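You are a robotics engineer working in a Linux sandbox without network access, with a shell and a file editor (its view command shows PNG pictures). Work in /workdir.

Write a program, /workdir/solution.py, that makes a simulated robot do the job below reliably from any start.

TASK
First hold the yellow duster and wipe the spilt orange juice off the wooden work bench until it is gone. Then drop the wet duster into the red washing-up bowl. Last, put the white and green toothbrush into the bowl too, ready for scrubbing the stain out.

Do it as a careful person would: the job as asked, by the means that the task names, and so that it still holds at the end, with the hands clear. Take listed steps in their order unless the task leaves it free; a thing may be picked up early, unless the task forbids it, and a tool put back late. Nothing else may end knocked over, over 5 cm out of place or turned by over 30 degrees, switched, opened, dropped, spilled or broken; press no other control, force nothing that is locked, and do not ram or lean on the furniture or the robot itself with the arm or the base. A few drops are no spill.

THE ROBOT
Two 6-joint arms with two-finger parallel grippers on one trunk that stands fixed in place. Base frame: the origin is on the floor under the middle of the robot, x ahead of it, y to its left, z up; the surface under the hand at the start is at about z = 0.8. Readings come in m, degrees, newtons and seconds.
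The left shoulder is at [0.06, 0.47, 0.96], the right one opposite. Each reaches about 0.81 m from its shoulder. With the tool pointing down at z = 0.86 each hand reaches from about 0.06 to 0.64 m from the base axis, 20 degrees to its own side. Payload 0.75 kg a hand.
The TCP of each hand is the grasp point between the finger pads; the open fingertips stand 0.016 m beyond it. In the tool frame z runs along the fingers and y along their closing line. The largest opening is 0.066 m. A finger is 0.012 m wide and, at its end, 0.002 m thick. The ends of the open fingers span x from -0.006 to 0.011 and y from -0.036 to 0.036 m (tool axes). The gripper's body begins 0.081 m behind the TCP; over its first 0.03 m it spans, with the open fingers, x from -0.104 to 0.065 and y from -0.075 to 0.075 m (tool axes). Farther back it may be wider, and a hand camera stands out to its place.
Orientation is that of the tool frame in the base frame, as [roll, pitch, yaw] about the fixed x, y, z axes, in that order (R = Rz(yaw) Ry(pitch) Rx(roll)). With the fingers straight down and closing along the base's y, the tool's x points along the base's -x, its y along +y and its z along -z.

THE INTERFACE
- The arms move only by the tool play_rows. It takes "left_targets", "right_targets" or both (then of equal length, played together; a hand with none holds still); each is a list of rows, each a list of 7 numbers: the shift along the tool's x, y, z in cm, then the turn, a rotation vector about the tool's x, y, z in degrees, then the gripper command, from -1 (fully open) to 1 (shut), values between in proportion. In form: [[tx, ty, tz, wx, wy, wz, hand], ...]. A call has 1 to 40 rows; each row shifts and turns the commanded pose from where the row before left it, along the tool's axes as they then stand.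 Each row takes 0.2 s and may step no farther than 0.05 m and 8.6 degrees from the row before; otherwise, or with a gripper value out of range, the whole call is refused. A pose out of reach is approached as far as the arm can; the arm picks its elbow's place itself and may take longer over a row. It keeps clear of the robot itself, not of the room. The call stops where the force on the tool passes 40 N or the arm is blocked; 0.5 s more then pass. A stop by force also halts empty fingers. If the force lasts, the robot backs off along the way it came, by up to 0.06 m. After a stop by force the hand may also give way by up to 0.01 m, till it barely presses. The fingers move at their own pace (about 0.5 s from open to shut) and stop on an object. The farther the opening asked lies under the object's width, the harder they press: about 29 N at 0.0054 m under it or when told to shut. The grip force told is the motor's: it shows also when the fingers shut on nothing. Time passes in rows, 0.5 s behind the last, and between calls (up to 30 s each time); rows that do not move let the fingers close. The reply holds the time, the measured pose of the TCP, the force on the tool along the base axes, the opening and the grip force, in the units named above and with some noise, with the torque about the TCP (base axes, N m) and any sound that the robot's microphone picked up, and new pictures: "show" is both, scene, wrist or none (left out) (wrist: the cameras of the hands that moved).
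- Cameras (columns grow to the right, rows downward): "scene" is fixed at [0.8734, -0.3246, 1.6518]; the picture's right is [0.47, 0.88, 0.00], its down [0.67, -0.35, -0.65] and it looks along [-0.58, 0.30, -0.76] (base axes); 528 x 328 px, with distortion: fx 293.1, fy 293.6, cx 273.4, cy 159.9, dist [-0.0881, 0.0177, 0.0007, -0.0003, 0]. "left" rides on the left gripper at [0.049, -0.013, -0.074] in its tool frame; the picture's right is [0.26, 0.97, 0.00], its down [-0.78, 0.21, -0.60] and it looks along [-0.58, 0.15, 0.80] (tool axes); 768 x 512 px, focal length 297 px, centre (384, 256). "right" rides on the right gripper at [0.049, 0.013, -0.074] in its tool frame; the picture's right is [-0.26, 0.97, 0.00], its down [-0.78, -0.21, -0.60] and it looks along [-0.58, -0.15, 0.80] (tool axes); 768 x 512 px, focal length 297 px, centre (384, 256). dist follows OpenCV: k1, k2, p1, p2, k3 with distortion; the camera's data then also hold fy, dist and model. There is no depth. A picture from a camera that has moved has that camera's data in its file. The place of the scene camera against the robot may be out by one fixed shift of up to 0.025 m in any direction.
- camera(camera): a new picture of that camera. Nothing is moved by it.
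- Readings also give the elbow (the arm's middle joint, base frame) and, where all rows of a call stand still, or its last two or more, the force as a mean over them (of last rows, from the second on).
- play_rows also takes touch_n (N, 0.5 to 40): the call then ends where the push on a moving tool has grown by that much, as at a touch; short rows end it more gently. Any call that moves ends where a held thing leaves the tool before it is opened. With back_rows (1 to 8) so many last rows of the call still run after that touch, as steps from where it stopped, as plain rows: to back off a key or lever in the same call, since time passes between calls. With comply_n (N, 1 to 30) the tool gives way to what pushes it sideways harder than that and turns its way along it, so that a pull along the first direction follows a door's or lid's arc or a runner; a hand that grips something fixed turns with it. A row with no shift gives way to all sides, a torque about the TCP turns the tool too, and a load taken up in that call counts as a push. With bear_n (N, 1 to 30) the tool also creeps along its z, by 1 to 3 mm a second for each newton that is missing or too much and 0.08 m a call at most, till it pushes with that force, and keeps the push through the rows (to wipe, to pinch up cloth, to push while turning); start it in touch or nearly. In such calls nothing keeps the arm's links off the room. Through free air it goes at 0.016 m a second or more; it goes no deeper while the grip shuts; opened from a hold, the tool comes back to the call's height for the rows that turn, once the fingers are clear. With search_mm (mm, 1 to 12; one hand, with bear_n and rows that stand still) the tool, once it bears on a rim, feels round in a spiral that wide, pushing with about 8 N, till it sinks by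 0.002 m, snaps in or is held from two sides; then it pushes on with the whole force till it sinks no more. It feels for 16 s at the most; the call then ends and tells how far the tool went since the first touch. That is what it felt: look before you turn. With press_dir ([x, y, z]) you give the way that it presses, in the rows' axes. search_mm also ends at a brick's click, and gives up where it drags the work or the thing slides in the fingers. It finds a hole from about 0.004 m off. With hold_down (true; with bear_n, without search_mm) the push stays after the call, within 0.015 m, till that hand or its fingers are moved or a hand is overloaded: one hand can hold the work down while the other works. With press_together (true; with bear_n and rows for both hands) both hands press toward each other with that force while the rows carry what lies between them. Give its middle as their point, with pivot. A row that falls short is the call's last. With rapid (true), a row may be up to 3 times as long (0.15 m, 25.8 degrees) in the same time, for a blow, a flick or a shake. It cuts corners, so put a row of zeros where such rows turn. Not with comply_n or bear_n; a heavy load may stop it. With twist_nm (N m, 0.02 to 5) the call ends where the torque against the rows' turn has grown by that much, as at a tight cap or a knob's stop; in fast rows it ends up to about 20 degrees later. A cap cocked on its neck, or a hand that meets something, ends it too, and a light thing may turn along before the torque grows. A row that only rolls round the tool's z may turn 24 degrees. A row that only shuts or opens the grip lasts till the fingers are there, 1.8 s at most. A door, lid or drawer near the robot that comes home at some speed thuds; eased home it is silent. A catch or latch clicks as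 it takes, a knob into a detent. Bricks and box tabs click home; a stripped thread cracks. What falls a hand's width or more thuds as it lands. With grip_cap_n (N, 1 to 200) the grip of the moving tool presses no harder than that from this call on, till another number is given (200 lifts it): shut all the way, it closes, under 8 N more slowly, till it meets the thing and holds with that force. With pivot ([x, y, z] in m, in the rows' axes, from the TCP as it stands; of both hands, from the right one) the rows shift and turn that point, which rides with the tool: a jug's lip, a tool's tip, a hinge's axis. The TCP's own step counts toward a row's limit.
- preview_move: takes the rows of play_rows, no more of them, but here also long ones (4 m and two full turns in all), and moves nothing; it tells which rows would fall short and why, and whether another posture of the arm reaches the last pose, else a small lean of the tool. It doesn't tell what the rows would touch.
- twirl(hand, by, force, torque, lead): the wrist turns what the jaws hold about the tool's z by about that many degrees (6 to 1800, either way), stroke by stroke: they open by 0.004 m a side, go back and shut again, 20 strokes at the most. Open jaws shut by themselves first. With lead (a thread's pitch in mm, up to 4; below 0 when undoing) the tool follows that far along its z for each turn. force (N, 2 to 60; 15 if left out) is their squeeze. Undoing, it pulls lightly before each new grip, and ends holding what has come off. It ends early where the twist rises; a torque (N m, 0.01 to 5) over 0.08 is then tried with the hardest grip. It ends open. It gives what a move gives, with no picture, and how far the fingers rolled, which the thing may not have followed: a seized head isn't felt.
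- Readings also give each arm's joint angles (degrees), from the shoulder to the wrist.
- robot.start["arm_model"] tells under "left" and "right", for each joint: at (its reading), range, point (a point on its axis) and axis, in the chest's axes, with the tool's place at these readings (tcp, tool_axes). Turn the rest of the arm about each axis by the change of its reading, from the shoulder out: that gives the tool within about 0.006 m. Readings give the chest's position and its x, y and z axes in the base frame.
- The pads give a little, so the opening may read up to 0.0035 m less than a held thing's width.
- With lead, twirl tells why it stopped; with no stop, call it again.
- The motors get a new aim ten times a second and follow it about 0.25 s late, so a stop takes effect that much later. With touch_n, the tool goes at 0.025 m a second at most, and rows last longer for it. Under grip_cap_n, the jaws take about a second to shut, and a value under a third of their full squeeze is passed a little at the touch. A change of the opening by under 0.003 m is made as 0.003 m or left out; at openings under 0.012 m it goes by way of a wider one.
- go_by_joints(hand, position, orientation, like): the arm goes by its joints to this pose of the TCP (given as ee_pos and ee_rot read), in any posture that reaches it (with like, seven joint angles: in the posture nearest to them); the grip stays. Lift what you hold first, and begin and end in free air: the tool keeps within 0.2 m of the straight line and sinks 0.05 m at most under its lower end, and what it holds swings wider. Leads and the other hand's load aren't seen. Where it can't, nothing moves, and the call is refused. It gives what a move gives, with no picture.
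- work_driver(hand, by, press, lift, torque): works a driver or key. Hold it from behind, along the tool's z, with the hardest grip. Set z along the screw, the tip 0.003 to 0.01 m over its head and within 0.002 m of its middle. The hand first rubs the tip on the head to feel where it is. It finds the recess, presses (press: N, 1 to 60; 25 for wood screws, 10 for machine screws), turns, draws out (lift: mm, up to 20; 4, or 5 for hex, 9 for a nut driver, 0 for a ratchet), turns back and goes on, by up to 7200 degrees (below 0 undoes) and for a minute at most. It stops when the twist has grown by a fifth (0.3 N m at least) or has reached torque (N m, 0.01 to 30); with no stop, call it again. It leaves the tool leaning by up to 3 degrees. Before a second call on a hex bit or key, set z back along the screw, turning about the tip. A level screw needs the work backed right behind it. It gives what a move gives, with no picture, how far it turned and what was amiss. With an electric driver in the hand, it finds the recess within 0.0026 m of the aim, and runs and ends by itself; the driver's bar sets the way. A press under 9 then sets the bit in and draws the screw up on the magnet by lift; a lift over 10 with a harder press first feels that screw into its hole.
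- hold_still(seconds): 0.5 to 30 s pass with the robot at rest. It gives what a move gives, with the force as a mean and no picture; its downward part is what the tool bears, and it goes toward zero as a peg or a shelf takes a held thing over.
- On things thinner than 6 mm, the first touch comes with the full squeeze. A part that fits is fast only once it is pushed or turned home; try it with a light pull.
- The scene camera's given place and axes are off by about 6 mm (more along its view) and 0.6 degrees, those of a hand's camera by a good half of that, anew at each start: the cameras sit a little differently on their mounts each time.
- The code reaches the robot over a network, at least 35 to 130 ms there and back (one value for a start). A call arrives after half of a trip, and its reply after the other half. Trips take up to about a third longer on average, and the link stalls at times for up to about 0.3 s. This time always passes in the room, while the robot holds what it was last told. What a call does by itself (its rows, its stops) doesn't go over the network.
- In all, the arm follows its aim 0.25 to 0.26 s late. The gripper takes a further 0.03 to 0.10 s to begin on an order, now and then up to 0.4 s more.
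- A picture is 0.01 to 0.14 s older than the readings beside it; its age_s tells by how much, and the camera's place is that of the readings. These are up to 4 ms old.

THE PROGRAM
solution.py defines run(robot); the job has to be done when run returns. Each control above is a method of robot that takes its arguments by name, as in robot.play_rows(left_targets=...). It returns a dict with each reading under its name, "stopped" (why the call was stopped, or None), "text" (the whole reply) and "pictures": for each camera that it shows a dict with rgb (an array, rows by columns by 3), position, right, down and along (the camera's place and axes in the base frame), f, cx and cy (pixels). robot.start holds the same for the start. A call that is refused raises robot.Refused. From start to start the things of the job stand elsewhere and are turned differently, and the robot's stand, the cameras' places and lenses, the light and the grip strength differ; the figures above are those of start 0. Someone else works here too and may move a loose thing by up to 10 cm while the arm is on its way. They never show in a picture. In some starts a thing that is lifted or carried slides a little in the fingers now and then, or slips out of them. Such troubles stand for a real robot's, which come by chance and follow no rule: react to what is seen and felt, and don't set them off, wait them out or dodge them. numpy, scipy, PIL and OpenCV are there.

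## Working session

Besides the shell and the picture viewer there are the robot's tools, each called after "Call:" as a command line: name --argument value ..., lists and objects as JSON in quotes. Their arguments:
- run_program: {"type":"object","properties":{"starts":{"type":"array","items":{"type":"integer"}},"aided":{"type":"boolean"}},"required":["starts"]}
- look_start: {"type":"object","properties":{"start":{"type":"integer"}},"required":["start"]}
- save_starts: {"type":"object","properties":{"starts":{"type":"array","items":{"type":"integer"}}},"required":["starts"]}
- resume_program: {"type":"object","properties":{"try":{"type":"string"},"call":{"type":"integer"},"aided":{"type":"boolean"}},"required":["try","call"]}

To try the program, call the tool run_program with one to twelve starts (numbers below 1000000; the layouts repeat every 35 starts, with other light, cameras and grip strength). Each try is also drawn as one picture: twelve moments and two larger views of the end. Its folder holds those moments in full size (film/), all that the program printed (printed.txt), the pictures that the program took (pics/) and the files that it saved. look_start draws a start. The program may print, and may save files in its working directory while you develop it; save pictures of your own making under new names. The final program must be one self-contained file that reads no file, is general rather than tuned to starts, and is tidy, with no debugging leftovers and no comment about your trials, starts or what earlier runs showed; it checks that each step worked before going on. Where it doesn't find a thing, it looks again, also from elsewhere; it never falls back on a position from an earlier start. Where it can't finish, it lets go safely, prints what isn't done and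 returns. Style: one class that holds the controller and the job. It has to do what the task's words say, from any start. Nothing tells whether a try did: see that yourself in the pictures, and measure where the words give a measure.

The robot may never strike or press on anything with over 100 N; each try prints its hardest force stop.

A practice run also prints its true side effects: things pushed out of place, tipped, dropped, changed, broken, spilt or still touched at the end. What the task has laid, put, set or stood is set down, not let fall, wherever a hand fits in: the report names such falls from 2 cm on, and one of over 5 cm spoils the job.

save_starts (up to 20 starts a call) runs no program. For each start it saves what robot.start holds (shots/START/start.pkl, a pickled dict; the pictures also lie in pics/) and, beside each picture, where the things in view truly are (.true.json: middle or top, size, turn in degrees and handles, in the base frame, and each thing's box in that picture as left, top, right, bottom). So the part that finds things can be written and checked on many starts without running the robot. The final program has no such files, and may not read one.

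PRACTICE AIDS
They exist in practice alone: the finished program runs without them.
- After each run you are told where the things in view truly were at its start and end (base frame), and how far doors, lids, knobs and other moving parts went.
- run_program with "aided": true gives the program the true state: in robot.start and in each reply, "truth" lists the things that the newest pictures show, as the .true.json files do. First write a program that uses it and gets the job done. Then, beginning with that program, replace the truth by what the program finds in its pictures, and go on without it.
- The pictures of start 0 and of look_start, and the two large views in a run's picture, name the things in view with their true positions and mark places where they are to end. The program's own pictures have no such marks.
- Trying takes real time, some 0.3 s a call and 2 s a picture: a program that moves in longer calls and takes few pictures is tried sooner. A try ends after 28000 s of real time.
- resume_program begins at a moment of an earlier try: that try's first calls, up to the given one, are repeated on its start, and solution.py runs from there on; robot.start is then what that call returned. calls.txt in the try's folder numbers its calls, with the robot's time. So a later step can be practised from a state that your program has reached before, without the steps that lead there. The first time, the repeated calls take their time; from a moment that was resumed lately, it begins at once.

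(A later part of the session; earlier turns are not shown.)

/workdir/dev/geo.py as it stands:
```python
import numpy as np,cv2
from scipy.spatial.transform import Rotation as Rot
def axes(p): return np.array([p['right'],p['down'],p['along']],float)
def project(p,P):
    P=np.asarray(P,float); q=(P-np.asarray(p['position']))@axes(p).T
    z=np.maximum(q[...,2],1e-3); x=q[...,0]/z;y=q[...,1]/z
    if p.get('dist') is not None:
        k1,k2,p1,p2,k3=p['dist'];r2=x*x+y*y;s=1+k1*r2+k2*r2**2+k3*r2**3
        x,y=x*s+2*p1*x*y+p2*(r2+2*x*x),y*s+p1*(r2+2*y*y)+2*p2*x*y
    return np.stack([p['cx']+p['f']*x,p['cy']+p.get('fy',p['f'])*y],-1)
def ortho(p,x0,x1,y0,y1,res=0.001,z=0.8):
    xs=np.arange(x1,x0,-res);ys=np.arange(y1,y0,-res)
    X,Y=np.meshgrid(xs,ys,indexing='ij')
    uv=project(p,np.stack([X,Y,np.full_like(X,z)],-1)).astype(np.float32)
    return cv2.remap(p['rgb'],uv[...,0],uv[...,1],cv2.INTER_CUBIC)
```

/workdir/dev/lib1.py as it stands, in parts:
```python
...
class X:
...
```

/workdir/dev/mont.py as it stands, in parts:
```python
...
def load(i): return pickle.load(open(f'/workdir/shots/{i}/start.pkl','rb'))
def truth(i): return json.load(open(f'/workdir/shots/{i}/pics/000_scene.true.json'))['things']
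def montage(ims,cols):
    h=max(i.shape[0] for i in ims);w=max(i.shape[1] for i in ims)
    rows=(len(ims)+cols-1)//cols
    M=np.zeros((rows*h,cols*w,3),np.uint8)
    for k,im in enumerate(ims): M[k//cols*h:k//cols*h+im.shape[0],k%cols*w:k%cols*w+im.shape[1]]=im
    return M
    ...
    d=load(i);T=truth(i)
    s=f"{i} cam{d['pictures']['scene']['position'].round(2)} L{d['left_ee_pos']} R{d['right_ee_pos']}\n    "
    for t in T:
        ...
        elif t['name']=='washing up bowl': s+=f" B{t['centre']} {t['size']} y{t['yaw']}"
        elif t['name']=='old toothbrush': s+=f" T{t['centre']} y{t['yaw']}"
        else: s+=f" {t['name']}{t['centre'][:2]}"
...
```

View /workdir/dev/s.png

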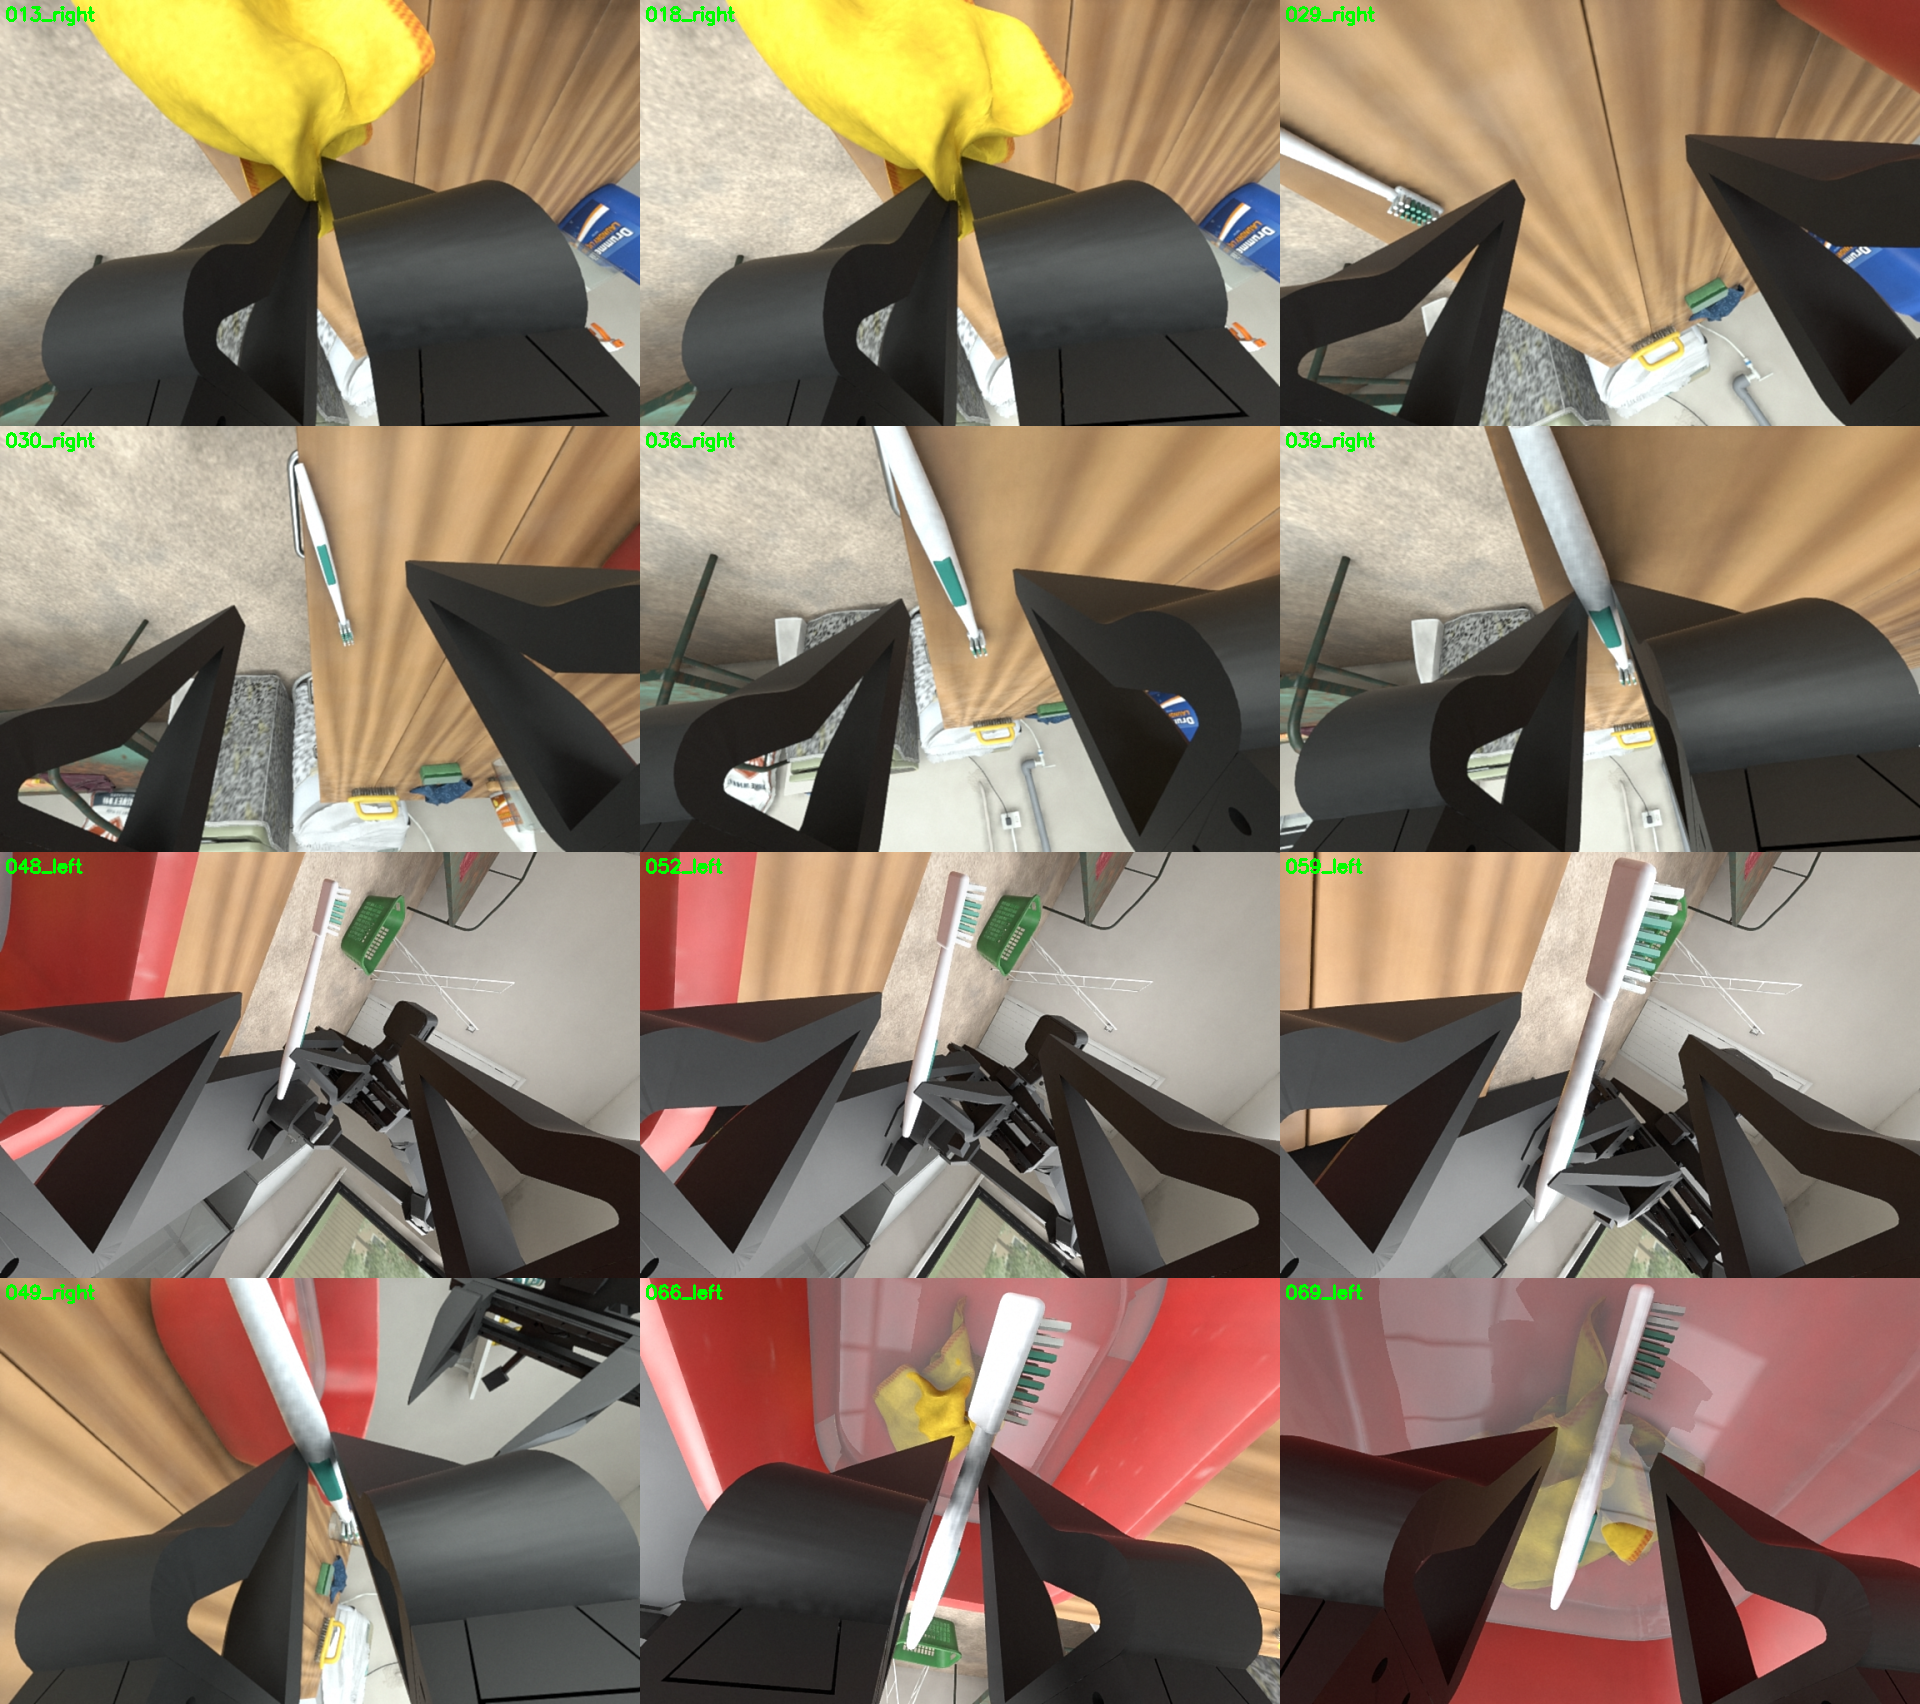

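```bash
cd /workdir/dev; cat > bowl0.py <<'E'
from mont import *
from geo import *
from scipy.optimize import least_squares
def red_mask(rgb):
    r,g,b=[cv2.GaussianBlur(rgb[...,i].astype(np.float32),(0,0),0.7)+1 for i in range(3)]
    return (r>50)&(g<0.62*r)&(g-b<0.22*(r-b))&(b<0.7*r)
def ring(a,b,r,z,n=10):
    t=np.linspace(0,np.pi/2,n);P=[]
    for k,(sx,sy) in enumerate([(1,1),(-1,1),(-1,-1),(1,-1)]):
        P.append(np.c_[sx*(a-r)+r*np.cos(t+k*np.pi/2),sy*(b-r)+r*np.sin(t+k*np.pi/2),np.full(n,z)])
    return np.vstack(P)
ang=np.linspace(0,2*np.pi,60,endpoint=False);N=np.c_[np.cos(ang),np.sin(ang)]
data=[]
for i in range(40):
    p=load(i)['pictures']['scene'];B=[t for t in truth(i) if t['name']=='washing up bowl'][0]
    m=cv2.morphologyEx(red_mask(p['rgb']).astype(np.uint8),cv2.MORPH_OPEN,np.ones((3,3)))
    n,l,st,_=cv2.connectedComponentsWithStats(cv2.dilate(m,np.ones((5,5))));k=1+np.argmax(st[1:,4])
    pts=np.argwhere((l==k)&(m>0))[:,::-1]; s=pts@N.T; e=pts[s.argmax(0)]
    ok=(e[:,0]>1)&(e[:,1]>1)&(e[:,0]<526)&(e[:,1]<326)
    data.append((p,B,s.max(0)+0.5,ok))
def res(shape,d,x):
    p,B,h,ok=d
    M=np.vstack([ring(shape[0],shape[1],shape[2],0.15),ring(shape[0],shape[1],shape[2],shape[6]),ring(shape[3],shape[4],shape[5],0.005)])
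    M=M@Rot.from_euler('z',B['yaw']+x[3],degrees=True).as_matrix().T+[B['centre'][0]+x[0],B['centre'][1]+x[1],0.8+x[2]]
    return ((project(p,M)@N.T).max(0)-h)[ok]
sh=np.array([0.18,0.16,0.08,0.14,0.12,0.06,0.135]);X=np.zeros((40,4))
for it in range(5):
    for j,d in enumerate(data): X[j]=least_squares(lambda x:res(sh,d,x),X[j],loss='soft_l1',x_scale=[.01,.01,.01,1]).x
    f=lambda s:np.concatenate([res(np.r_[sh[:2],s],d,x) for d,x in zip(data,X)])
    sh[2:]=least_squares(f,sh[2:],loss='soft_l1',x_scale=0.01).x
print(sh.round(4)); print((X*[1000,1000,1000,1]).round().astype(int).tolist()); print([round(float(np.abs(res(sh,d,x)).mean()),1) for d,x in zip(data,X)])
E
python3 bowl0.py
```

```text
[0.18   0.16   0.0844 0.1418 0.1211 0.0755 0.1293]
[[-1, -2, -23, 0], [-11, -2, -19, -2], [9, 4, 12, 0], [25, -6, -21, 0], [-22, 9, -12, 1], [-13, -11, -9, 0], [-17, -17, -14, -1], [-4, 15, -18, -4], [-19, 14, -32, -2], [-27, 10, -16, 0], [-24, -4, -27, -3], [-8, 14, -13, -1], [24, 10, -6, 0], [-10, 7, -18, -2], [10, 15, -6, 1], [9, 5, 7, -1], [5, 20, -18, 1], [6, -21, -18, 0], [7, 9, -12, 0], [24, 17, -40, -12], [-18, 22, -19, -5], [-36, -11, -14, -2], [-18, 11, -6, 0], [13, -1, -10, 2], [4, -14, -27, 0], [1, 7, -21, 1], [11, -9, -28, -2], [-4, 10, -33, -1], [-39, 2, -36, -4], [-13, -19, -20, -2], [-22, -2, -15, 1], [-13, 0, -20, -2], [-12, 17, -60, -3], [-20, 17, -10, 4], [4, -4, -20, 3], [-11, -15, -29, -3], [18, 28, -29, -4], [-8, 22, -26, 2], [23, 14, -5, -1], [-13, 12, -15, -3]]
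[0.8, 1.1, 0.5, 0.5, 0.5, 0.4, 0.8, 1.4, 0.5, 0.5, 0.9, 1.3, 0.5, 1.3, 0.3, 0.4, 0.8, 1.1, 0.4, 2.4, 1.2, 0.8, 0.4, 0.7, 0.9, 0.8, 1.2, 0.9, 0.6, 1.2, 0.3, 1.1, 0.8, 0.9, 0.7, 0.9, 1.0, 0.9, 0.7, 1.3]
```

```bash
cd /workdir/dev; cat > sp0.py <<'E'
from mont import *
from geo import *
from scipy import ndimage
ims=[]
for i in [0,1,8,17,23,27,32,35]:
  d=load(i);T=truth(i);D=[t for t in T if t['name']=='yellow duster'][0]['centre']
  col=[]
  for c in ['right','scene']:
    im=ortho(d['pictures'][c],D[0]+0.05,D[0]+0.45,D[1]-0.19,D[1]+0.15,0.002)
    L=np.log(cv2.GaussianBlur(im.astype(np.float32),(0,0),1)+8)
    bg=ndimage.median_filter(L,(101,1,1),mode='reflect'); A=L-bg
    a=A[...,0]-A[...,2]; b=A.mean(2)
    g=lambda v,s:cv2.cvtColor(np.clip(128+v*s,0,255).astype(np.uint8),cv2.COLOR_GRAY2BGR)
    col+= [im[:,:,::-1],g(a,400),g(b,400)]
  ims.append(np.vstack(col))
cv2.imwrite('s.png',np.hstack(ims))
E
python3 sp0.py
```

```text
(no output)
```

View /workdir/dev/s.png

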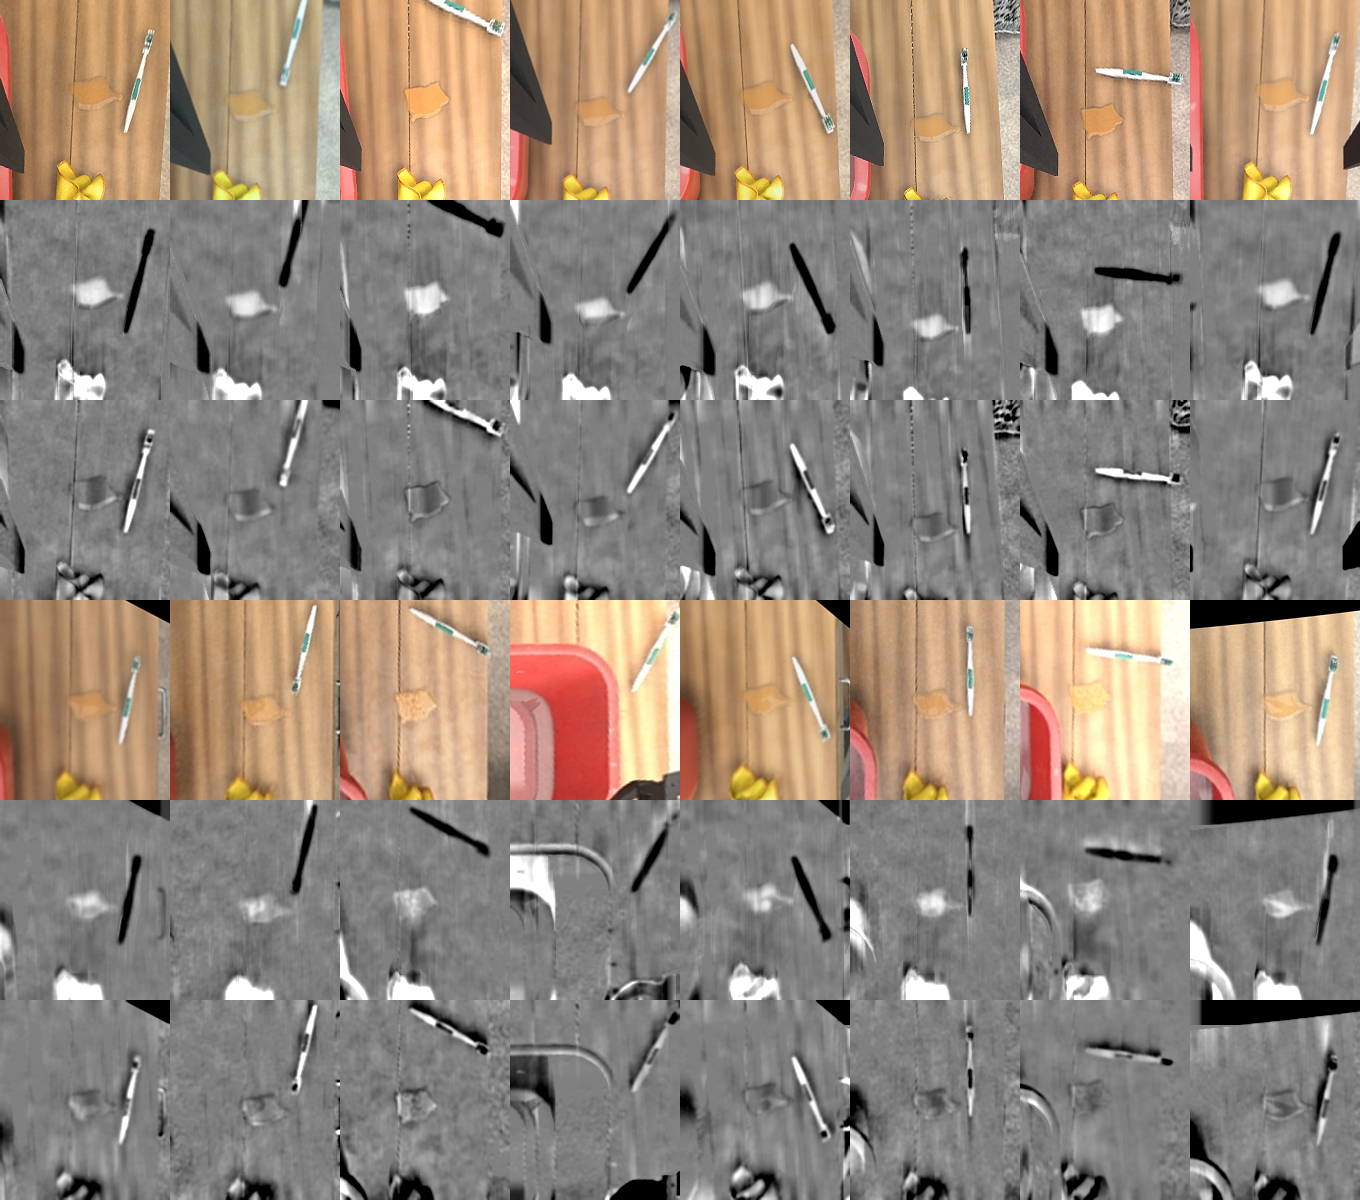

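```bash
cd /workdir/dev; sed -i 's/return (r>50)&(g<0.62\*r)&(g-b<0.22\*(r-b))&(b<0.7\*r)/return (r>45)\&(g<0.76*r)\&(g-b<0.2*(r-b))\&(b<0.8*r)/' bowl0.py
python3 - <<'E'
s=open('bowl0.py').read()
s=s.replace("for it in range(5):\n    for j,d in enumerate(data): X[j]=least_squares(lambda x:res(sh,d,x),X[j]","for it in range(8):\n    for j,d in enumerate(data): X[j]=least_squares(lambda x:np.r_[res(sh,d,x),x[2]/0.006],X[j]")
s=s.replace("f=lambda s:np.concatenate([res(np.r_[sh[:2],s],d,x) for d,x in zip(data,X)])\n    sh[2:]=least_squares(f,sh[2:],loss='soft_l1',x_scale=0.01).x","f=lambda s:np.concatenate([res(s,d,x) for d,x in zip(data,X)])\n    sh=least_squares(f,sh,loss='soft_l1',x_scale=0.01).x")
s+='''
ims=[]
for j in [7,19,21,28,32,36,17,14]:
    p,B,h,ok=data[j];x=X[j];shape=sh
    im=p['rgb'][:,:,::-1].copy(); m=red_mask(p['rgb']); im[m]=(im[m]*0.6+[80,0,0]).astype(np.uint8)
    for M in [ring(shape[0],shape[1],shape[2],0.15),ring(shape[3],shape[4],shape[5],0.005)]:
        M=M@Rot.from_euler('z',B['yaw']+x[3],degrees=True).as_matrix().T+[B['centre'][0]+x[0],B['centre'][1]+x[1],0.8+x[2]]
        uv=project(p,M); cv2.polylines(im,[uv.round().astype(np.int32)],True,(0,255,0),1)
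    c=np.clip(uv.mean(0).astype(int),[130,130],[398,208]); ims.append(cv2.resize(im[c[1]-130:c[1]+120,c[0]-130:c[0]+130],None,fx=1.4,fy=1.4))
cv2.imwrite('s.png',montage(ims,4))
'''
open('bowl0.py','w').write(s)
E
python3 bowl0.py
```

```text
[0.1824 0.162  0.0897 0.1395 0.12   0.0759 0.1359]
[[0, -7, -13, -1], [-1, -16, -4, -1], [10, -2, 18, 0], [24, -5, -20, 0], [-23, 6, -9, 0], [-13, -11, -11, 0], [-13, -26, 1, -1], [-4, 12, -10, 0], [0, 12, -15, -2], [-28, 7, -13, -1], [-18, -6, -19, -3], [-3, 9, -2, 0], [25, 3, 2, -1], [-7, 9, -7, 0], [9, 14, -5, 0], [8, 6, 4, -1], [7, 10, -4, -1], [3, -19, -14, 2], [6, 7, -10, 1], [22, 13, -34, -9], [-17, 20, -16, -5], [-28, -12, -6, -2], [-19, 8, -3, 0], [15, -7, -3, 2], [6, -21, -17, -1], [5, 2, -7, 0], [15, -10, -13, 0], [3, 0, -18, 0], [-35, 5, -29, -3], [-9, -21, -6, 1], [-20, -8, -10, 1], [-5, -10, -4, 1], [7, 17, -22, -1], [-13, 5, 6, 2], [4, -12, -9, 0], [-6, -16, -22, -3], [28, 19, -14, -2], [0, 13, -16, 0], [23, 13, -4, -1], [-8, 10, -3, -1]]
[0.5, 0.6, 0.4, 0.4, 0.5, 0.6, 0.4, 0.6, 0.6, 0.3, 0.8, 0.7, 0.5, 0.7, 0.5, 0.4, 0.4, 0.9, 0.4, 2.4, 1.2, 0.8, 0.5, 0.5, 0.6, 0.4, 0.6, 0.8, 0.8, 0.5, 0.3, 0.7, 0.7, 0.6, 0.7, 1.0, 0.7, 0.6, 0.3, 0.4]
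```

View /workdir/dev/s.png

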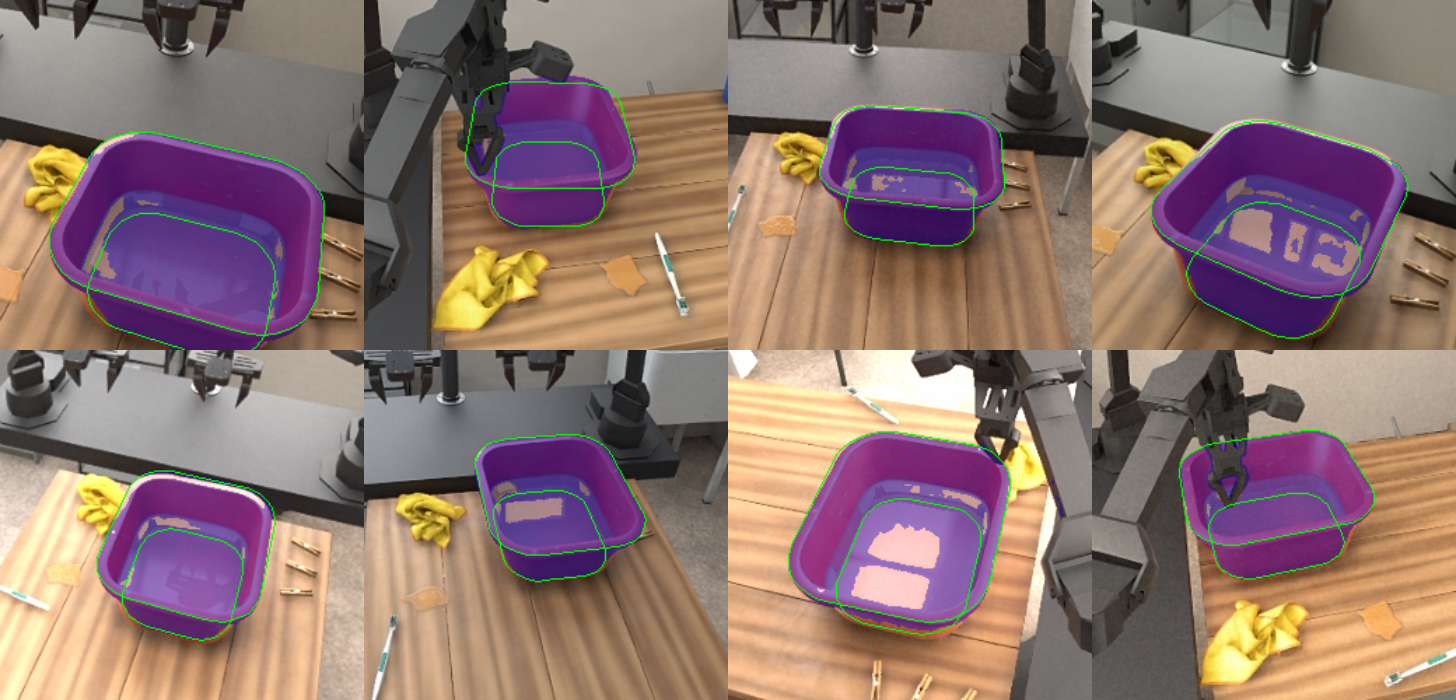

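```bash
cd /workdir/dev; cat > p1_vision.py <<'E'
"""Wipe up the juice with the duster, drop it in the bowl, lay the toothbrush in after it."""
from collections import namedtuple
from itertools import product

import cv2
import numpy as np
from scipy import ndimage
from scipy.optimize import least_squares
from scipy.spatial.transform import Rotation

X, Y, Z = np.eye(3)

# The things of the job (m). Outlines are half length, half width and corner radius.
BENCH_Z = 0.80
BOWL_HEIGHT, BOWL_LIP, BOWL_FLOOR = 0.15, 0.022, 0.007
BOWL_RIM, BOWL_FOOT = np.array([0.182, 0.162, 0.09]), np.array([0.14, 0.12, 0.075])
RIM_Z = BENCH_Z + BOWL_HEIGHT
BRUSH_LENGTH, BRUSH_Z = 0.178, BENCH_Z + 0.006
DUSTER_Z = BENCH_Z + 0.02

Bowl = namedtuple("Bowl", "centre yaw")
Brush = namedtuple("Brush", "centre axis")
Patch = namedtuple("Patch", "centre points area")


# ---------------------------------------------------------------- geometry

def rot(axis, degrees):
    return Rotation.from_rotvec(np.asarray(axis, float) * np.radians(degrees)).as_matrix()


def unit(vector):
    return vector / np.linalg.norm(vector)


def azimuth(vector):
    return np.degrees(np.arctan2(vector[1], vector[0]))


def at_height(point, z):
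    return np.array([point[0], point[1], z])


def ramp(value, low, high):
    return np.clip((value - low) / (high - low), 0.0, 1.0)


def outline(size, z):
    """Points round a rectangle with rounded corners."""
    a, b, radius = size
    turn = np.concatenate([np.linspace(0, np.pi / 2, 10) + k * np.pi / 2 for k in range(4)])
    sx, sy = np.repeat([[1, -1, -1, 1], [1, 1, -1, -1]], 10, axis=1)
    return np.c_[sx * (a - radius) + radius * np.cos(turn),
                 sy * (b - radius) + radius * np.sin(turn), np.full(40, z)]


def beyond_wall(bowl, points):
    """How far points lie outside the bowl's outer wall at their own height; negative within."""
    local = (np.atleast_2d(points) - bowl.centre) @ rot(Z, bowl.yaw)
    size = BOWL_FOOT + ramp(local[:, 2:], 0.0, BOWL_HEIGHT - 0.02) * (BOWL_RIM - BOWL_FOOT)
    over = np.abs(local[:, :2]) - size[:, :2] + size[:, 2:]
    return np.linalg.norm(np.maximum(over, 0), axis=1) + np.minimum(over.max(1), 0) - size[:, 2]


# ------------------------------------------------------------------ vision

def project(picture, points):
    """Pixels of base-frame points; those behind the camera land far outside the picture."""
    axes = np.array([picture["right"], picture["down"], picture["along"]], float)
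    local = (np.asarray(points) - np.asarray(picture["position"])) @ axes.T
    depth = np.maximum(local[..., 2], 1e-3)
    x, y = np.clip(local[..., 0] / depth, -2, 2), np.clip(local[..., 1] / depth, -2, 2)
    if picture.get("dist") is not None:
        k1, k2, p1, p2, k3 = picture["dist"]
        r2 = np.minimum(x * x + y * y, 1.6)
        gain = 1 + k1 * r2 + k2 * r2 ** 2 + k3 * r2 ** 3
        x, y = (x * gain + 2 * p1 * x * y + p2 * (r2 + 2 * x * x),
                y * gain + p1 * (r2 + 2 * y * y) + 2 * p2 * x * y)
    return np.stack([picture["cx"] + picture["f"] * x,
                     picture["cy"] + picture.get("fy", picture["f"]) * y], axis=-1)


def grid(centre, half, step, first=X, second=Y):
    """A rectangle of points round centre; rows run along first, columns along second."""
    a, b = (np.arange(-round(h / step), round(h / step) + 1) * step for h in half)
    return centre + a[:, None, None] * first + b[None, :, None] * second


def sample(picture, points):
    """The colours that a picture shows at a grid of points, black where it shows nothing."""
    pixels = project(picture, points).astype(np.float32)
    rgb = cv2.GaussianBlur(picture["rgb"].astype(np.float32), (0, 0), 0.6)
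    return cv2.remap(rgb, pixels[..., 0], pixels[..., 1], cv2.INTER_LINEAR) + 1.0


def disc(radius):
    return cv2.getStructuringElement(cv2.MORPH_ELLIPSE, (2 * radius + 1, 2 * radius + 1))


def grow(mask, radius):
    return cv2.dilate(mask.astype(np.uint8), disc(radius)) > 0


def despeckle(mask, radius):
    return cv2.morphologyEx(mask.astype(np.uint8), cv2.MORPH_OPEN, disc(radius)) > 0


def blobs(mask, gap=0):
    """The connected parts of a mask, largest first; parts under two gaps apart count as one."""
    labels, count = ndimage.label(grow(mask, gap))
    sizes = np.bincount(labels[mask], minlength=count + 1)[1:]
    return [mask & (labels == k + 1) for k in np.argsort(-sizes)[:8]]


def hull(mask):
    filled = np.zeros(mask.shape, np.uint8)
    if mask.any():
        cv2.fillConvexPoly(filled, cv2.convexHull(cv2.findNonZero(mask.astype(np.uint8))), 1)
    return filled > 0


def warmth(rgb):
    """Saturation toward the warm colours, and their hue from 0 (red) to 1 (yellow)."""
    r, g, b = np.moveaxis(rgb, -1, 0)
    return (r - b) / r, (g - b) / np.maximum(r - b, 1.0)


def is_red(rgb):
    saturation, hue = warmth(rgb)
    return (rgb[..., 0] > 45) & (rgb[..., 1] < 0.76 * rgb[..., 0]) & (saturation > 0.2) & (hue < 0.2)


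def is_yellow(rgb):
    saturation, hue = warmth(rgb)
    return (rgb[..., 0] > 60) & (saturation * hue > 0.48) & (hue > 0.62) & (hue < 1.25)


def wood_of(rgb):
    """The pixels that show wood, and the wood's usual colour."""
    saturation, hue = warmth(rgb)
    brown = (rgb[..., 0] > 45) & (hue > 0.28) & (hue < 0.9) & ~is_yellow(rgb)
    sure = brown & (saturation > 0.3)
    if sure.sum() < 200:
        return sure, np.array([200.0, 150.0, 100.0])
    usual = np.percentile(saturation[sure], 60)
    wood = brown & (saturation > 0.66 * usual)
    return wood, np.median(rgb[wood], axis=0)


def brush_colours(rgb, wood_colour):
    """How much each pixel looks like the toothbrush (white or green), and like its green alone."""
    r, g, b = np.moveaxis(rgb, -1, 0)
    wood_saturation = warmth(wood_colour)[0]
    white = (ramp(warmth(rgb)[0] / wood_saturation, 0.7, 0.35)
             * ramp(rgb.min(-1) / wood_colour[0], 0.55, 0.75))
    green = ramp((np.minimum(g, 1.15 * b) - r) / g, 0.1, 0.22) * ramp(g / wood_colour[1], 0.4, 0.55)
    return np.maximum(white, green), green


def find_bowl(picture, guess=None):
    """Fit the bowl's outline to the largest red shape; None if too little of it agrees."""
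    rgb = cv2.GaussianBlur(picture["rgb"].astype(np.float32), (0, 0), 0.7) + 1.0
    parts = blobs(despeckle(is_red(rgb), 1), gap=6)
    if not parts or parts[0].sum() < 800:
        return None
    pixels = np.argwhere(parts[0])[:, ::-1]
    turn = np.linspace(0, 2 * np.pi, 60, endpoint=False)
    normals = np.array([np.cos(turn), np.sin(turn)])
    extent = pixels @ normals
    outermost = pixels[extent.argmax(0)]
    framed = ((outermost > 1) & (outermost < np.array(rgb.shape[1::-1]) - 2)).all(1)
    shape = np.vstack([outline(BOWL_RIM, BOWL_HEIGHT), outline(BOWL_RIM, BOWL_HEIGHT - 0.014),
                       outline(BOWL_FOOT, 0.005)])

    def misfit(pose):
        model = shape @ rot(Z, 100 * pose[3]).T + pose[:3] + BENCH_Z * Z
        gap = (project(picture, model) @ normals).max(0) - extent.max(0) - 0.5
        return np.where(framed | (gap < 0), gap, 0.0)

    def cost(pose):
        gap = misfit(pose)      # an arm may hide a part of the bowl, but nothing makes it larger
        return np.r_[np.where(gap > 0, np.sqrt(np.log1p(gap ** 2)), np.maximum(gap, -30)), pose[2] / 0.006]

    if guess is None:
        x, y = (pixels.mean(0) - [picture["cx"], picture["cy"]]) / picture["f"]
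        ray = picture["along"] + x * np.asarray(picture["right"]) + y * np.asarray(picture["down"])
        middle = picture["position"] + ray * (BENCH_Z + 0.1 - picture["position"][2]) / ray[2]
    else:
        middle = guess.centre
    fits = [least_squares(cost, [*middle[:2], 0.0, yaw], loss="soft_l1", x_scale=[1, 1, 1, 5], max_nfev=30)
            for yaw in (0.0, 0.45, 0.9, 1.35)]
    pose = min(fits, key=lambda fit: fit.cost).x
    if (framed & (np.abs(misfit(pose)) < 1.8)).mean() < 0.55:
        return None
    return Bowl(at_height(pose, BENCH_Z), 100 * pose[3])


def as_patch(points, mask, step):
    return Patch(points[mask].mean(0), points[mask], mask.sum() * step ** 2)


def find_duster(picture, centre, half, z=DUSTER_Z):
    """The largest yellow patch within a rectangle on a level plane."""
    step = 0.003
    points = grid(at_height(centre, z), half, step)
    parts = blobs(despeckle(is_yellow(sample(picture, points)), 1), gap=3)
    if not parts or parts[0].sum() * step ** 2 < 0.0012:
        return None
    return as_patch(points, ndimage.binary_fill_holes(parts[0]), step)


def bare_wood(rgb):
    """The wood that lies clear of everything on it, on a grid of 2 mm."""
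    wood = wood_of(rgb)[0]
    wood = ~despeckle(~wood, 1)
    return wood & ~grow(~wood, 4) & ~grow(despeckle(is_yellow(rgb) | is_red(rgb), 2), 10)


def find_spill(picture, centre, half, least_area):
    """The patch that is more orange than the wood is before and behind it along the grain."""
    step = 0.002
    points = grid(at_height(centre, BENCH_Z), half, step)
    rgb = sample(picture, points)
    bare = bare_wood(rgb)
    orange = cv2.GaussianBlur(np.log((rgb[..., 0] + 8) / (rgb[..., 2] + 8)), (0, 0), 1.5)
    excess = np.zeros_like(orange)
    for column in np.flatnonzero(bare.sum(0) > 45):
        rows = bare[:, column]
        line = orange[rows, column]
        excess[rows, column] = line - ndimage.median_filter(line, min(111, len(line) | 1), mode="reflect")
    best, best_weight = None, 0.0
    for part in blobs(despeckle(excess > 0.06, 2), gap=2):
        rim = grow(part, 9) & ~grow(part, 4)
        strength = np.percentile(excess[part], 75) - max(0.0, np.median(excess[rim]))
        weight = excess[part].sum() * bare[rim].mean() ** 2
        if (part.sum() * step ** 2 > least_area and strength > 0.09 and bare[rim].mean() > 0.55
                and weight > best_weight):
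            best, best_weight = part, weight
    return None if best is None else as_patch(points, best, step)


def find_brush(picture, centre, half):
    """The white and green bar with wood beside it, within a rectangle on the bench."""
    step = 0.003
    points = grid(at_height(centre, BRUSH_Z), half, step)
    rgb = sample(picture, points)
    wood, wood_colour = wood_of(rgb)
    bench = hull(despeckle(wood, 3))
    body, green = brush_colours(rgb, wood_colour)
    bowl = blobs(despeckle(is_red(rgb), 2), gap=3)
    body = body * grow(bench, 1) * (~hull(bowl[0]) if bowl else 1)
    layers = [layer.astype(np.float32) for layer in (body, wood, green * body)]
    offsets = grid(np.zeros(3), (0.105, 0.105), step)
    best = (0.0, None, None)
    for yaw in range(0, 180, 3):
        along, across = (np.abs(offsets @ axis) for axis in rot(Z, yaw).T[:2])
        core = ramp(across, 0.005, 0.002) * (along < 0.085)
        flanks = ramp(np.abs(across - 0.016), 0.004, 0.002) * (along < 0.085)
        inside, beside, inlay = (
            cv2.filter2D(layer, -1, (kernel / kernel.sum()).astype(np.float32), borderType=cv2.BORDER_CONSTANT)
            for layer, kernel in zip(layers, (core, flanks, core * (along < 0.04))))
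        score = inside * (beside + np.minimum(1.5 * inlay, 0.5))
        place = np.unravel_index(score.argmax(), score.shape)
        if score[place] > best[0]:
            best = (score[place], points[place], rot(Z, yaw) @ X)
    if best[0] < 0.45:
        return None
    traced = trace_brush(picture, Brush(*best[1:]), 0.01)
    return traced and traced[0]


def trace_brush(picture, guess, leeway):
    """Fit the toothbrush's centre line near a guess; also gives the length that is seen of it."""
    step, across = 0.001, np.cross(Z, guess.axis)
    points = grid(guess.centre, (0.13, leeway + 0.03), step, guess.axis, across)
    rgb = sample(picture, points)
    wood, wood_colour = wood_of(rgb)
    body = brush_colours(rgb, wood_colour)[0]
    blue = np.log(rgb[..., 2]) + 0.7 * body
    blue = cv2.blur(blue.astype(np.float32), (3, 5))
    sides = [np.roll(blue, shift, axis=1) for shift in (-12, 12)]
    ridge = body * ramp(blue - np.maximum(*sides), 0.0, 0.5)
    ridge[:, :12] = ridge[:, -12:] = 0
    rows = np.arange(len(ridge)) - len(ridge) // 2
    columns = np.arange(ridge.shape[1]) - ridge.shape[1] // 2
    reach = round(leeway / step)
    lines = np.array(list(product(range(-reach, reach + 1), np.arange(-0.2, 0.201, 0.01))))
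    track = np.clip(np.rint(lines[:, :1] + lines[:, 1:] * rows).astype(int) - columns[0], 0, len(columns) - 1)
    offset, slope = lines[cv2.blur(ridge, (7, 1))[np.arange(len(rows)), track].sum(1).argmax()]
    for _ in range(2):
        weight = ridge * (np.abs(columns - (offset + slope * rows)[:, None]) < 9)
        seen = ndimage.binary_closing(weight.sum(1) > 1.5, np.ones(25))
        runs, count = ndimage.label(seen)
        seen = runs == 1 + np.argmax(np.bincount(runs, minlength=2)[1:])
        used = seen & (weight.sum(1) > 1.5)
        if used.sum() < 40:
            return None
        middles = (weight[used] @ columns) / weight[used].sum(1)
        slope, offset = np.polyfit(rows[used], middles, 1)
    first, last = rows[seen][[0, -1]]
    middle = (first + last) / 2
    centre = guess.centre + step * (middle * guess.axis + (offset + slope * middle) * across)
    return Brush(centre, unit(guess.axis + slope * across)), (last - first) * step
E
cat > tv.py <<'E'
import sys,time
from mont import *
from p1_vision import *
def tb(T): 
    t=[t for t in T if t['name']=='old toothbrush'][0]; return np.array(t['centre']),rot(Z,t['yaw'])@X
mm=lambda v:np.round(np.asarray(v)[:2]*1000).astype(int).tolist()
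for i in (map(int,sys.argv[1:]) if sys.argv[1:] else range(40)):
    d=load(i);T=truth(i);D=np.array([t for t in T if t['name']=='yellow duster'][0]['centre']);B=[t for t in T if t['name']=='washing up bowl'][0]
    t0=time.time();s=f'{i:2d}'
    b=find_bowl(d['pictures']['scene']); s+=' B '+(f"{mm(b.centre-B['centre'])} {(b.yaw-B['yaw']+90)%180-90:.0f}" if b else 'NONE')
    for c in ['scene','left' if i%35==25 else 'right']:
        p=d['pictures'][c]; C=np.array([0.55,D[1],0]);H=(0.42,0.4)
        du=find_duster(p,C,H); sp=find_spill(p,C,H,0.0008); br=find_brush(p,C,H); c0,u0=tb(T)
        s+=f" | D{mm(du.centre-D) if du else None} S{(mm(sp.centre-D-[0.238,-0.012,0]),round(sp.area*1e4)) if sp else None} T"+(f"{mm(br.centre-c0)}{(azimuth(br.axis)-azimuth(u0)+90)%180-90:.0f}" if br else 'None')
    print(s.replace(', ',','),f'{time.time()-t0:.1f}')
E
python3 tv.py
```

```text
 0 B [1,-9] -1 | D[10,-17] S([3,-14],35) T[9,-11]-0 | D[7,-11] S([29,-21],36) T[37,-26]-3 1.7
 1 B [1,-19] -1 | D[3,-26] S([-6,-20],34) T[-3,-20]1 | D[-9,12] S([5,9],34) T[9,4]-1 1.5
 2 B [10,-3] -0 | D[2,3] S([0,14],49) T[7,9]0 | D[-16,11] S([-9,13],44) T[-8,-5]-3 1.6
 3 B [24,-4] -0 | D[16,-5] S([21,-10],23) T[27,6]0 | D[17,5] S([31,-2],50) T[54,-15]-3 3.1
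 4 B [-22,4] 1 | D[-22,-9] S([-24,5],48) T[-20,0]1 | D[-3,18] S([-17,23],43) T[-16,18]-0 1.5
 5 B [-14,-9] -0 | D[-24,5] S([-209,343],53) T[-16,-3]2 | D[1,-9] S([8,5],47) T[32,2]2 2.9
 6 B [-11,-28] -1 | D[-9,-29] S([-19,-23],46) T[-13,-26]-1 | D[3,-20] S([18,-23],50) T[33,-33]0 1.8
 7 B [-2,12] -1 | D[0,2] S([-6,17],44) T[-1,13]0 | D[-29,0] S([-25,20],43) T[-11,14]3 2.9
 8 B [4,11] -0 | D[22,11] S([9,17],34) T[6,5]0 | D[0,-12] S([13,-6],45) T[31,-14]1 1.6
 9 B [-27,7] -1 | D[-21,2] S([-28,3],33) T[-21,6]0 | D[14,3] S([33,-6],37) T[49,-10]-1 1.5
10 B [-5,-9] -1 | D[4,-16] S([-13,-7],31) T[-14,-7]0 | D[-26,7] S([-20,6],30) T[-24,4]-2 2.2
11 B [3,7] 1 | D[7,3] S([-4,12],48) T[4,6]-1 | D[-30,-8] S([-28,19],42) T[-23,25]3 1.8
12 B [26,1] -1 | D[23,-3] S([21,11],46) T[25,5]-0 | D[-43,13] S([-46,24],39) T[-57,23]-2 1.4
13 B [-5,10] -0 | D[-17,-14] S([-9,11],43) T[-4,9]-1 | D[-22,5] S([-27,23],41) T[-26,28]2 2.5
14 B [9,12] -0 | D[5,5] S([3,16],44) T[8,12]1 | D[-25,-11] S([-21,-18],42) T[-21,-24]-2 1.5
15 B [8,3] -1 | D[-1,-2] S([4,10],49) T[11,7]0 | D[-25,-18] S([-31,-9],39) T[-31,-13]1 1.5
16 B [8,8] -1 | D[11,4] S([9,14],48) T[13,11]1 | D[-9,6] S([2,29],46) T[19,31]4 1.4
17 B [2,-16] 3 | D[-36,-22] SNone T[-27,3]1 | D[1,-1] S([-6,-8],28) T[-4,-11]-2 1.7
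18 B [7,5] 0 | D[6,-6] S([3,9],46) T[8,5]-1 | D[-24,-6] S([-18,15],43) T[-10,19]3 1.4
19 B [17,-7] -6 | D[-5,-23] S([-2,-7],45) T[3,-11]-1 | D[-15,11] S([-12,22],45) T[-6,20]-3 1.5
20 B [-1,5] 1 | D[1,12] S([-12,15],41) T[-9,11]0 | D[-12,-24] S([-19,-8],37) T[1,-15]4 1.9
21 B [-22,-13] -1 | D[-24,-22] S([-31,-9],46) T[-21,-14]0 | D[-13,-12] S([-6,-18],44) T[-4,-21]-3 1.5
22 B [-20,4] -1 | D[-21,-8] S([-22,13],45) T[-17,9]1 | D[-7,-23] S([11,-13],48) T[29,-21]1 1.4
23 B [16,-9] 1 | D[27,-14] S([16,-4],34) T[22,-4]1 | D[5,-14] S([19,-2],34) T[34,-2]2 1.4
24 B [8,-23] -2 | D[23,-24] S([8,-22],46) T[14,-25]1 | D[-29,-4] S([-32,1],41) T[-32,1]1 1.4
25 B [7,2] 0 | D[8,-1] S([4,5],47) T[8,1]-1 | D[-8,-8] S([-2,-2],43) T[1,-11]-1 1.5
26 B [17,-9] 0 | D[20,-13] S([15,-4],47) T[82,-2]5 | D[-9,-10] S([-3,-22],44) T[-7,-36]-5 2.1
27 B [8,-4] -1 | D[16,-5] S([6,-4],31) T[11,-3]0 | D[-34,-8] S([-40,1],27) T[-38,6]2 1.4
28 B [-30,6] -2 | D[-11,4] S([-22,19],42) T[-18,15]0 | D[-21,-23] S([-10,1],44) T[5,3]5 1.8
29 B [-7,-20] 1 | D[-7,-24] S([-13,-16],46) T[-6,-22]0 | D[12,12] S([22,15],47) T[27,7]-3 1.9
30 B [-20,-9] 1 | D[-8,-24] S([-19,-4],43) T[-15,-5]1 | D[2,-6] S([20,1],49) T[36,-2]0 1.4
31 B [-1,-11] 1 | D[1,-11] S([-9,-3],46) T[-5,-9]-1 | D[-11,-24] S([0,-26],47) T[9,-35]0 1.3
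32 B [11,17] -0 | D[42,22] S([18,49],15) T[23,35]-0 | D[-28,-10] S([-27,3],41) T[-27,2]-1 1.4
33 B [-11,2] 2 | D[-9,3] S([-17,12],47) T[-10,9]1 | D[-5,-18] S([-1,-14],43) T[4,-19]3 1.4
34 B [9,-18] -1 | D[16,-23] S([8,-14],47) T[13,-17]-1 | D[-11,-20] S([2,-2],46) T[22,-3]2 1.3
35 B [1,-20] -1 | D[18,-20] S([3,-23],32) T[10,-22]-0 | D[6,0] S([26,-14],35) T[33,-18]-3 1.4
36 B [32,15] -1 | D[45,14] S([31,14],34) T[34,17]-0 | D[-8,15] S([5,12],33) T[9,8]-1 1.3
37 B [3,9] 0 | D[17,2] S([2,13],43) T[4,8]-1 | D[-19,6] S([-12,12],45) T[-8,7]-3 1.3
38 B [23,13] -1 | D[35,13] S([18,16],47) T[24,11]-1 | D[13,6] S([31,0],52) T[50,-12]-3 1.4
39 B [-6,10] -0 | D[-13,-2] S([-15,13],46) T[-8,8]-0 | D[-26,10] S([-22,21],42) T[-23,20]-1 1.8
```

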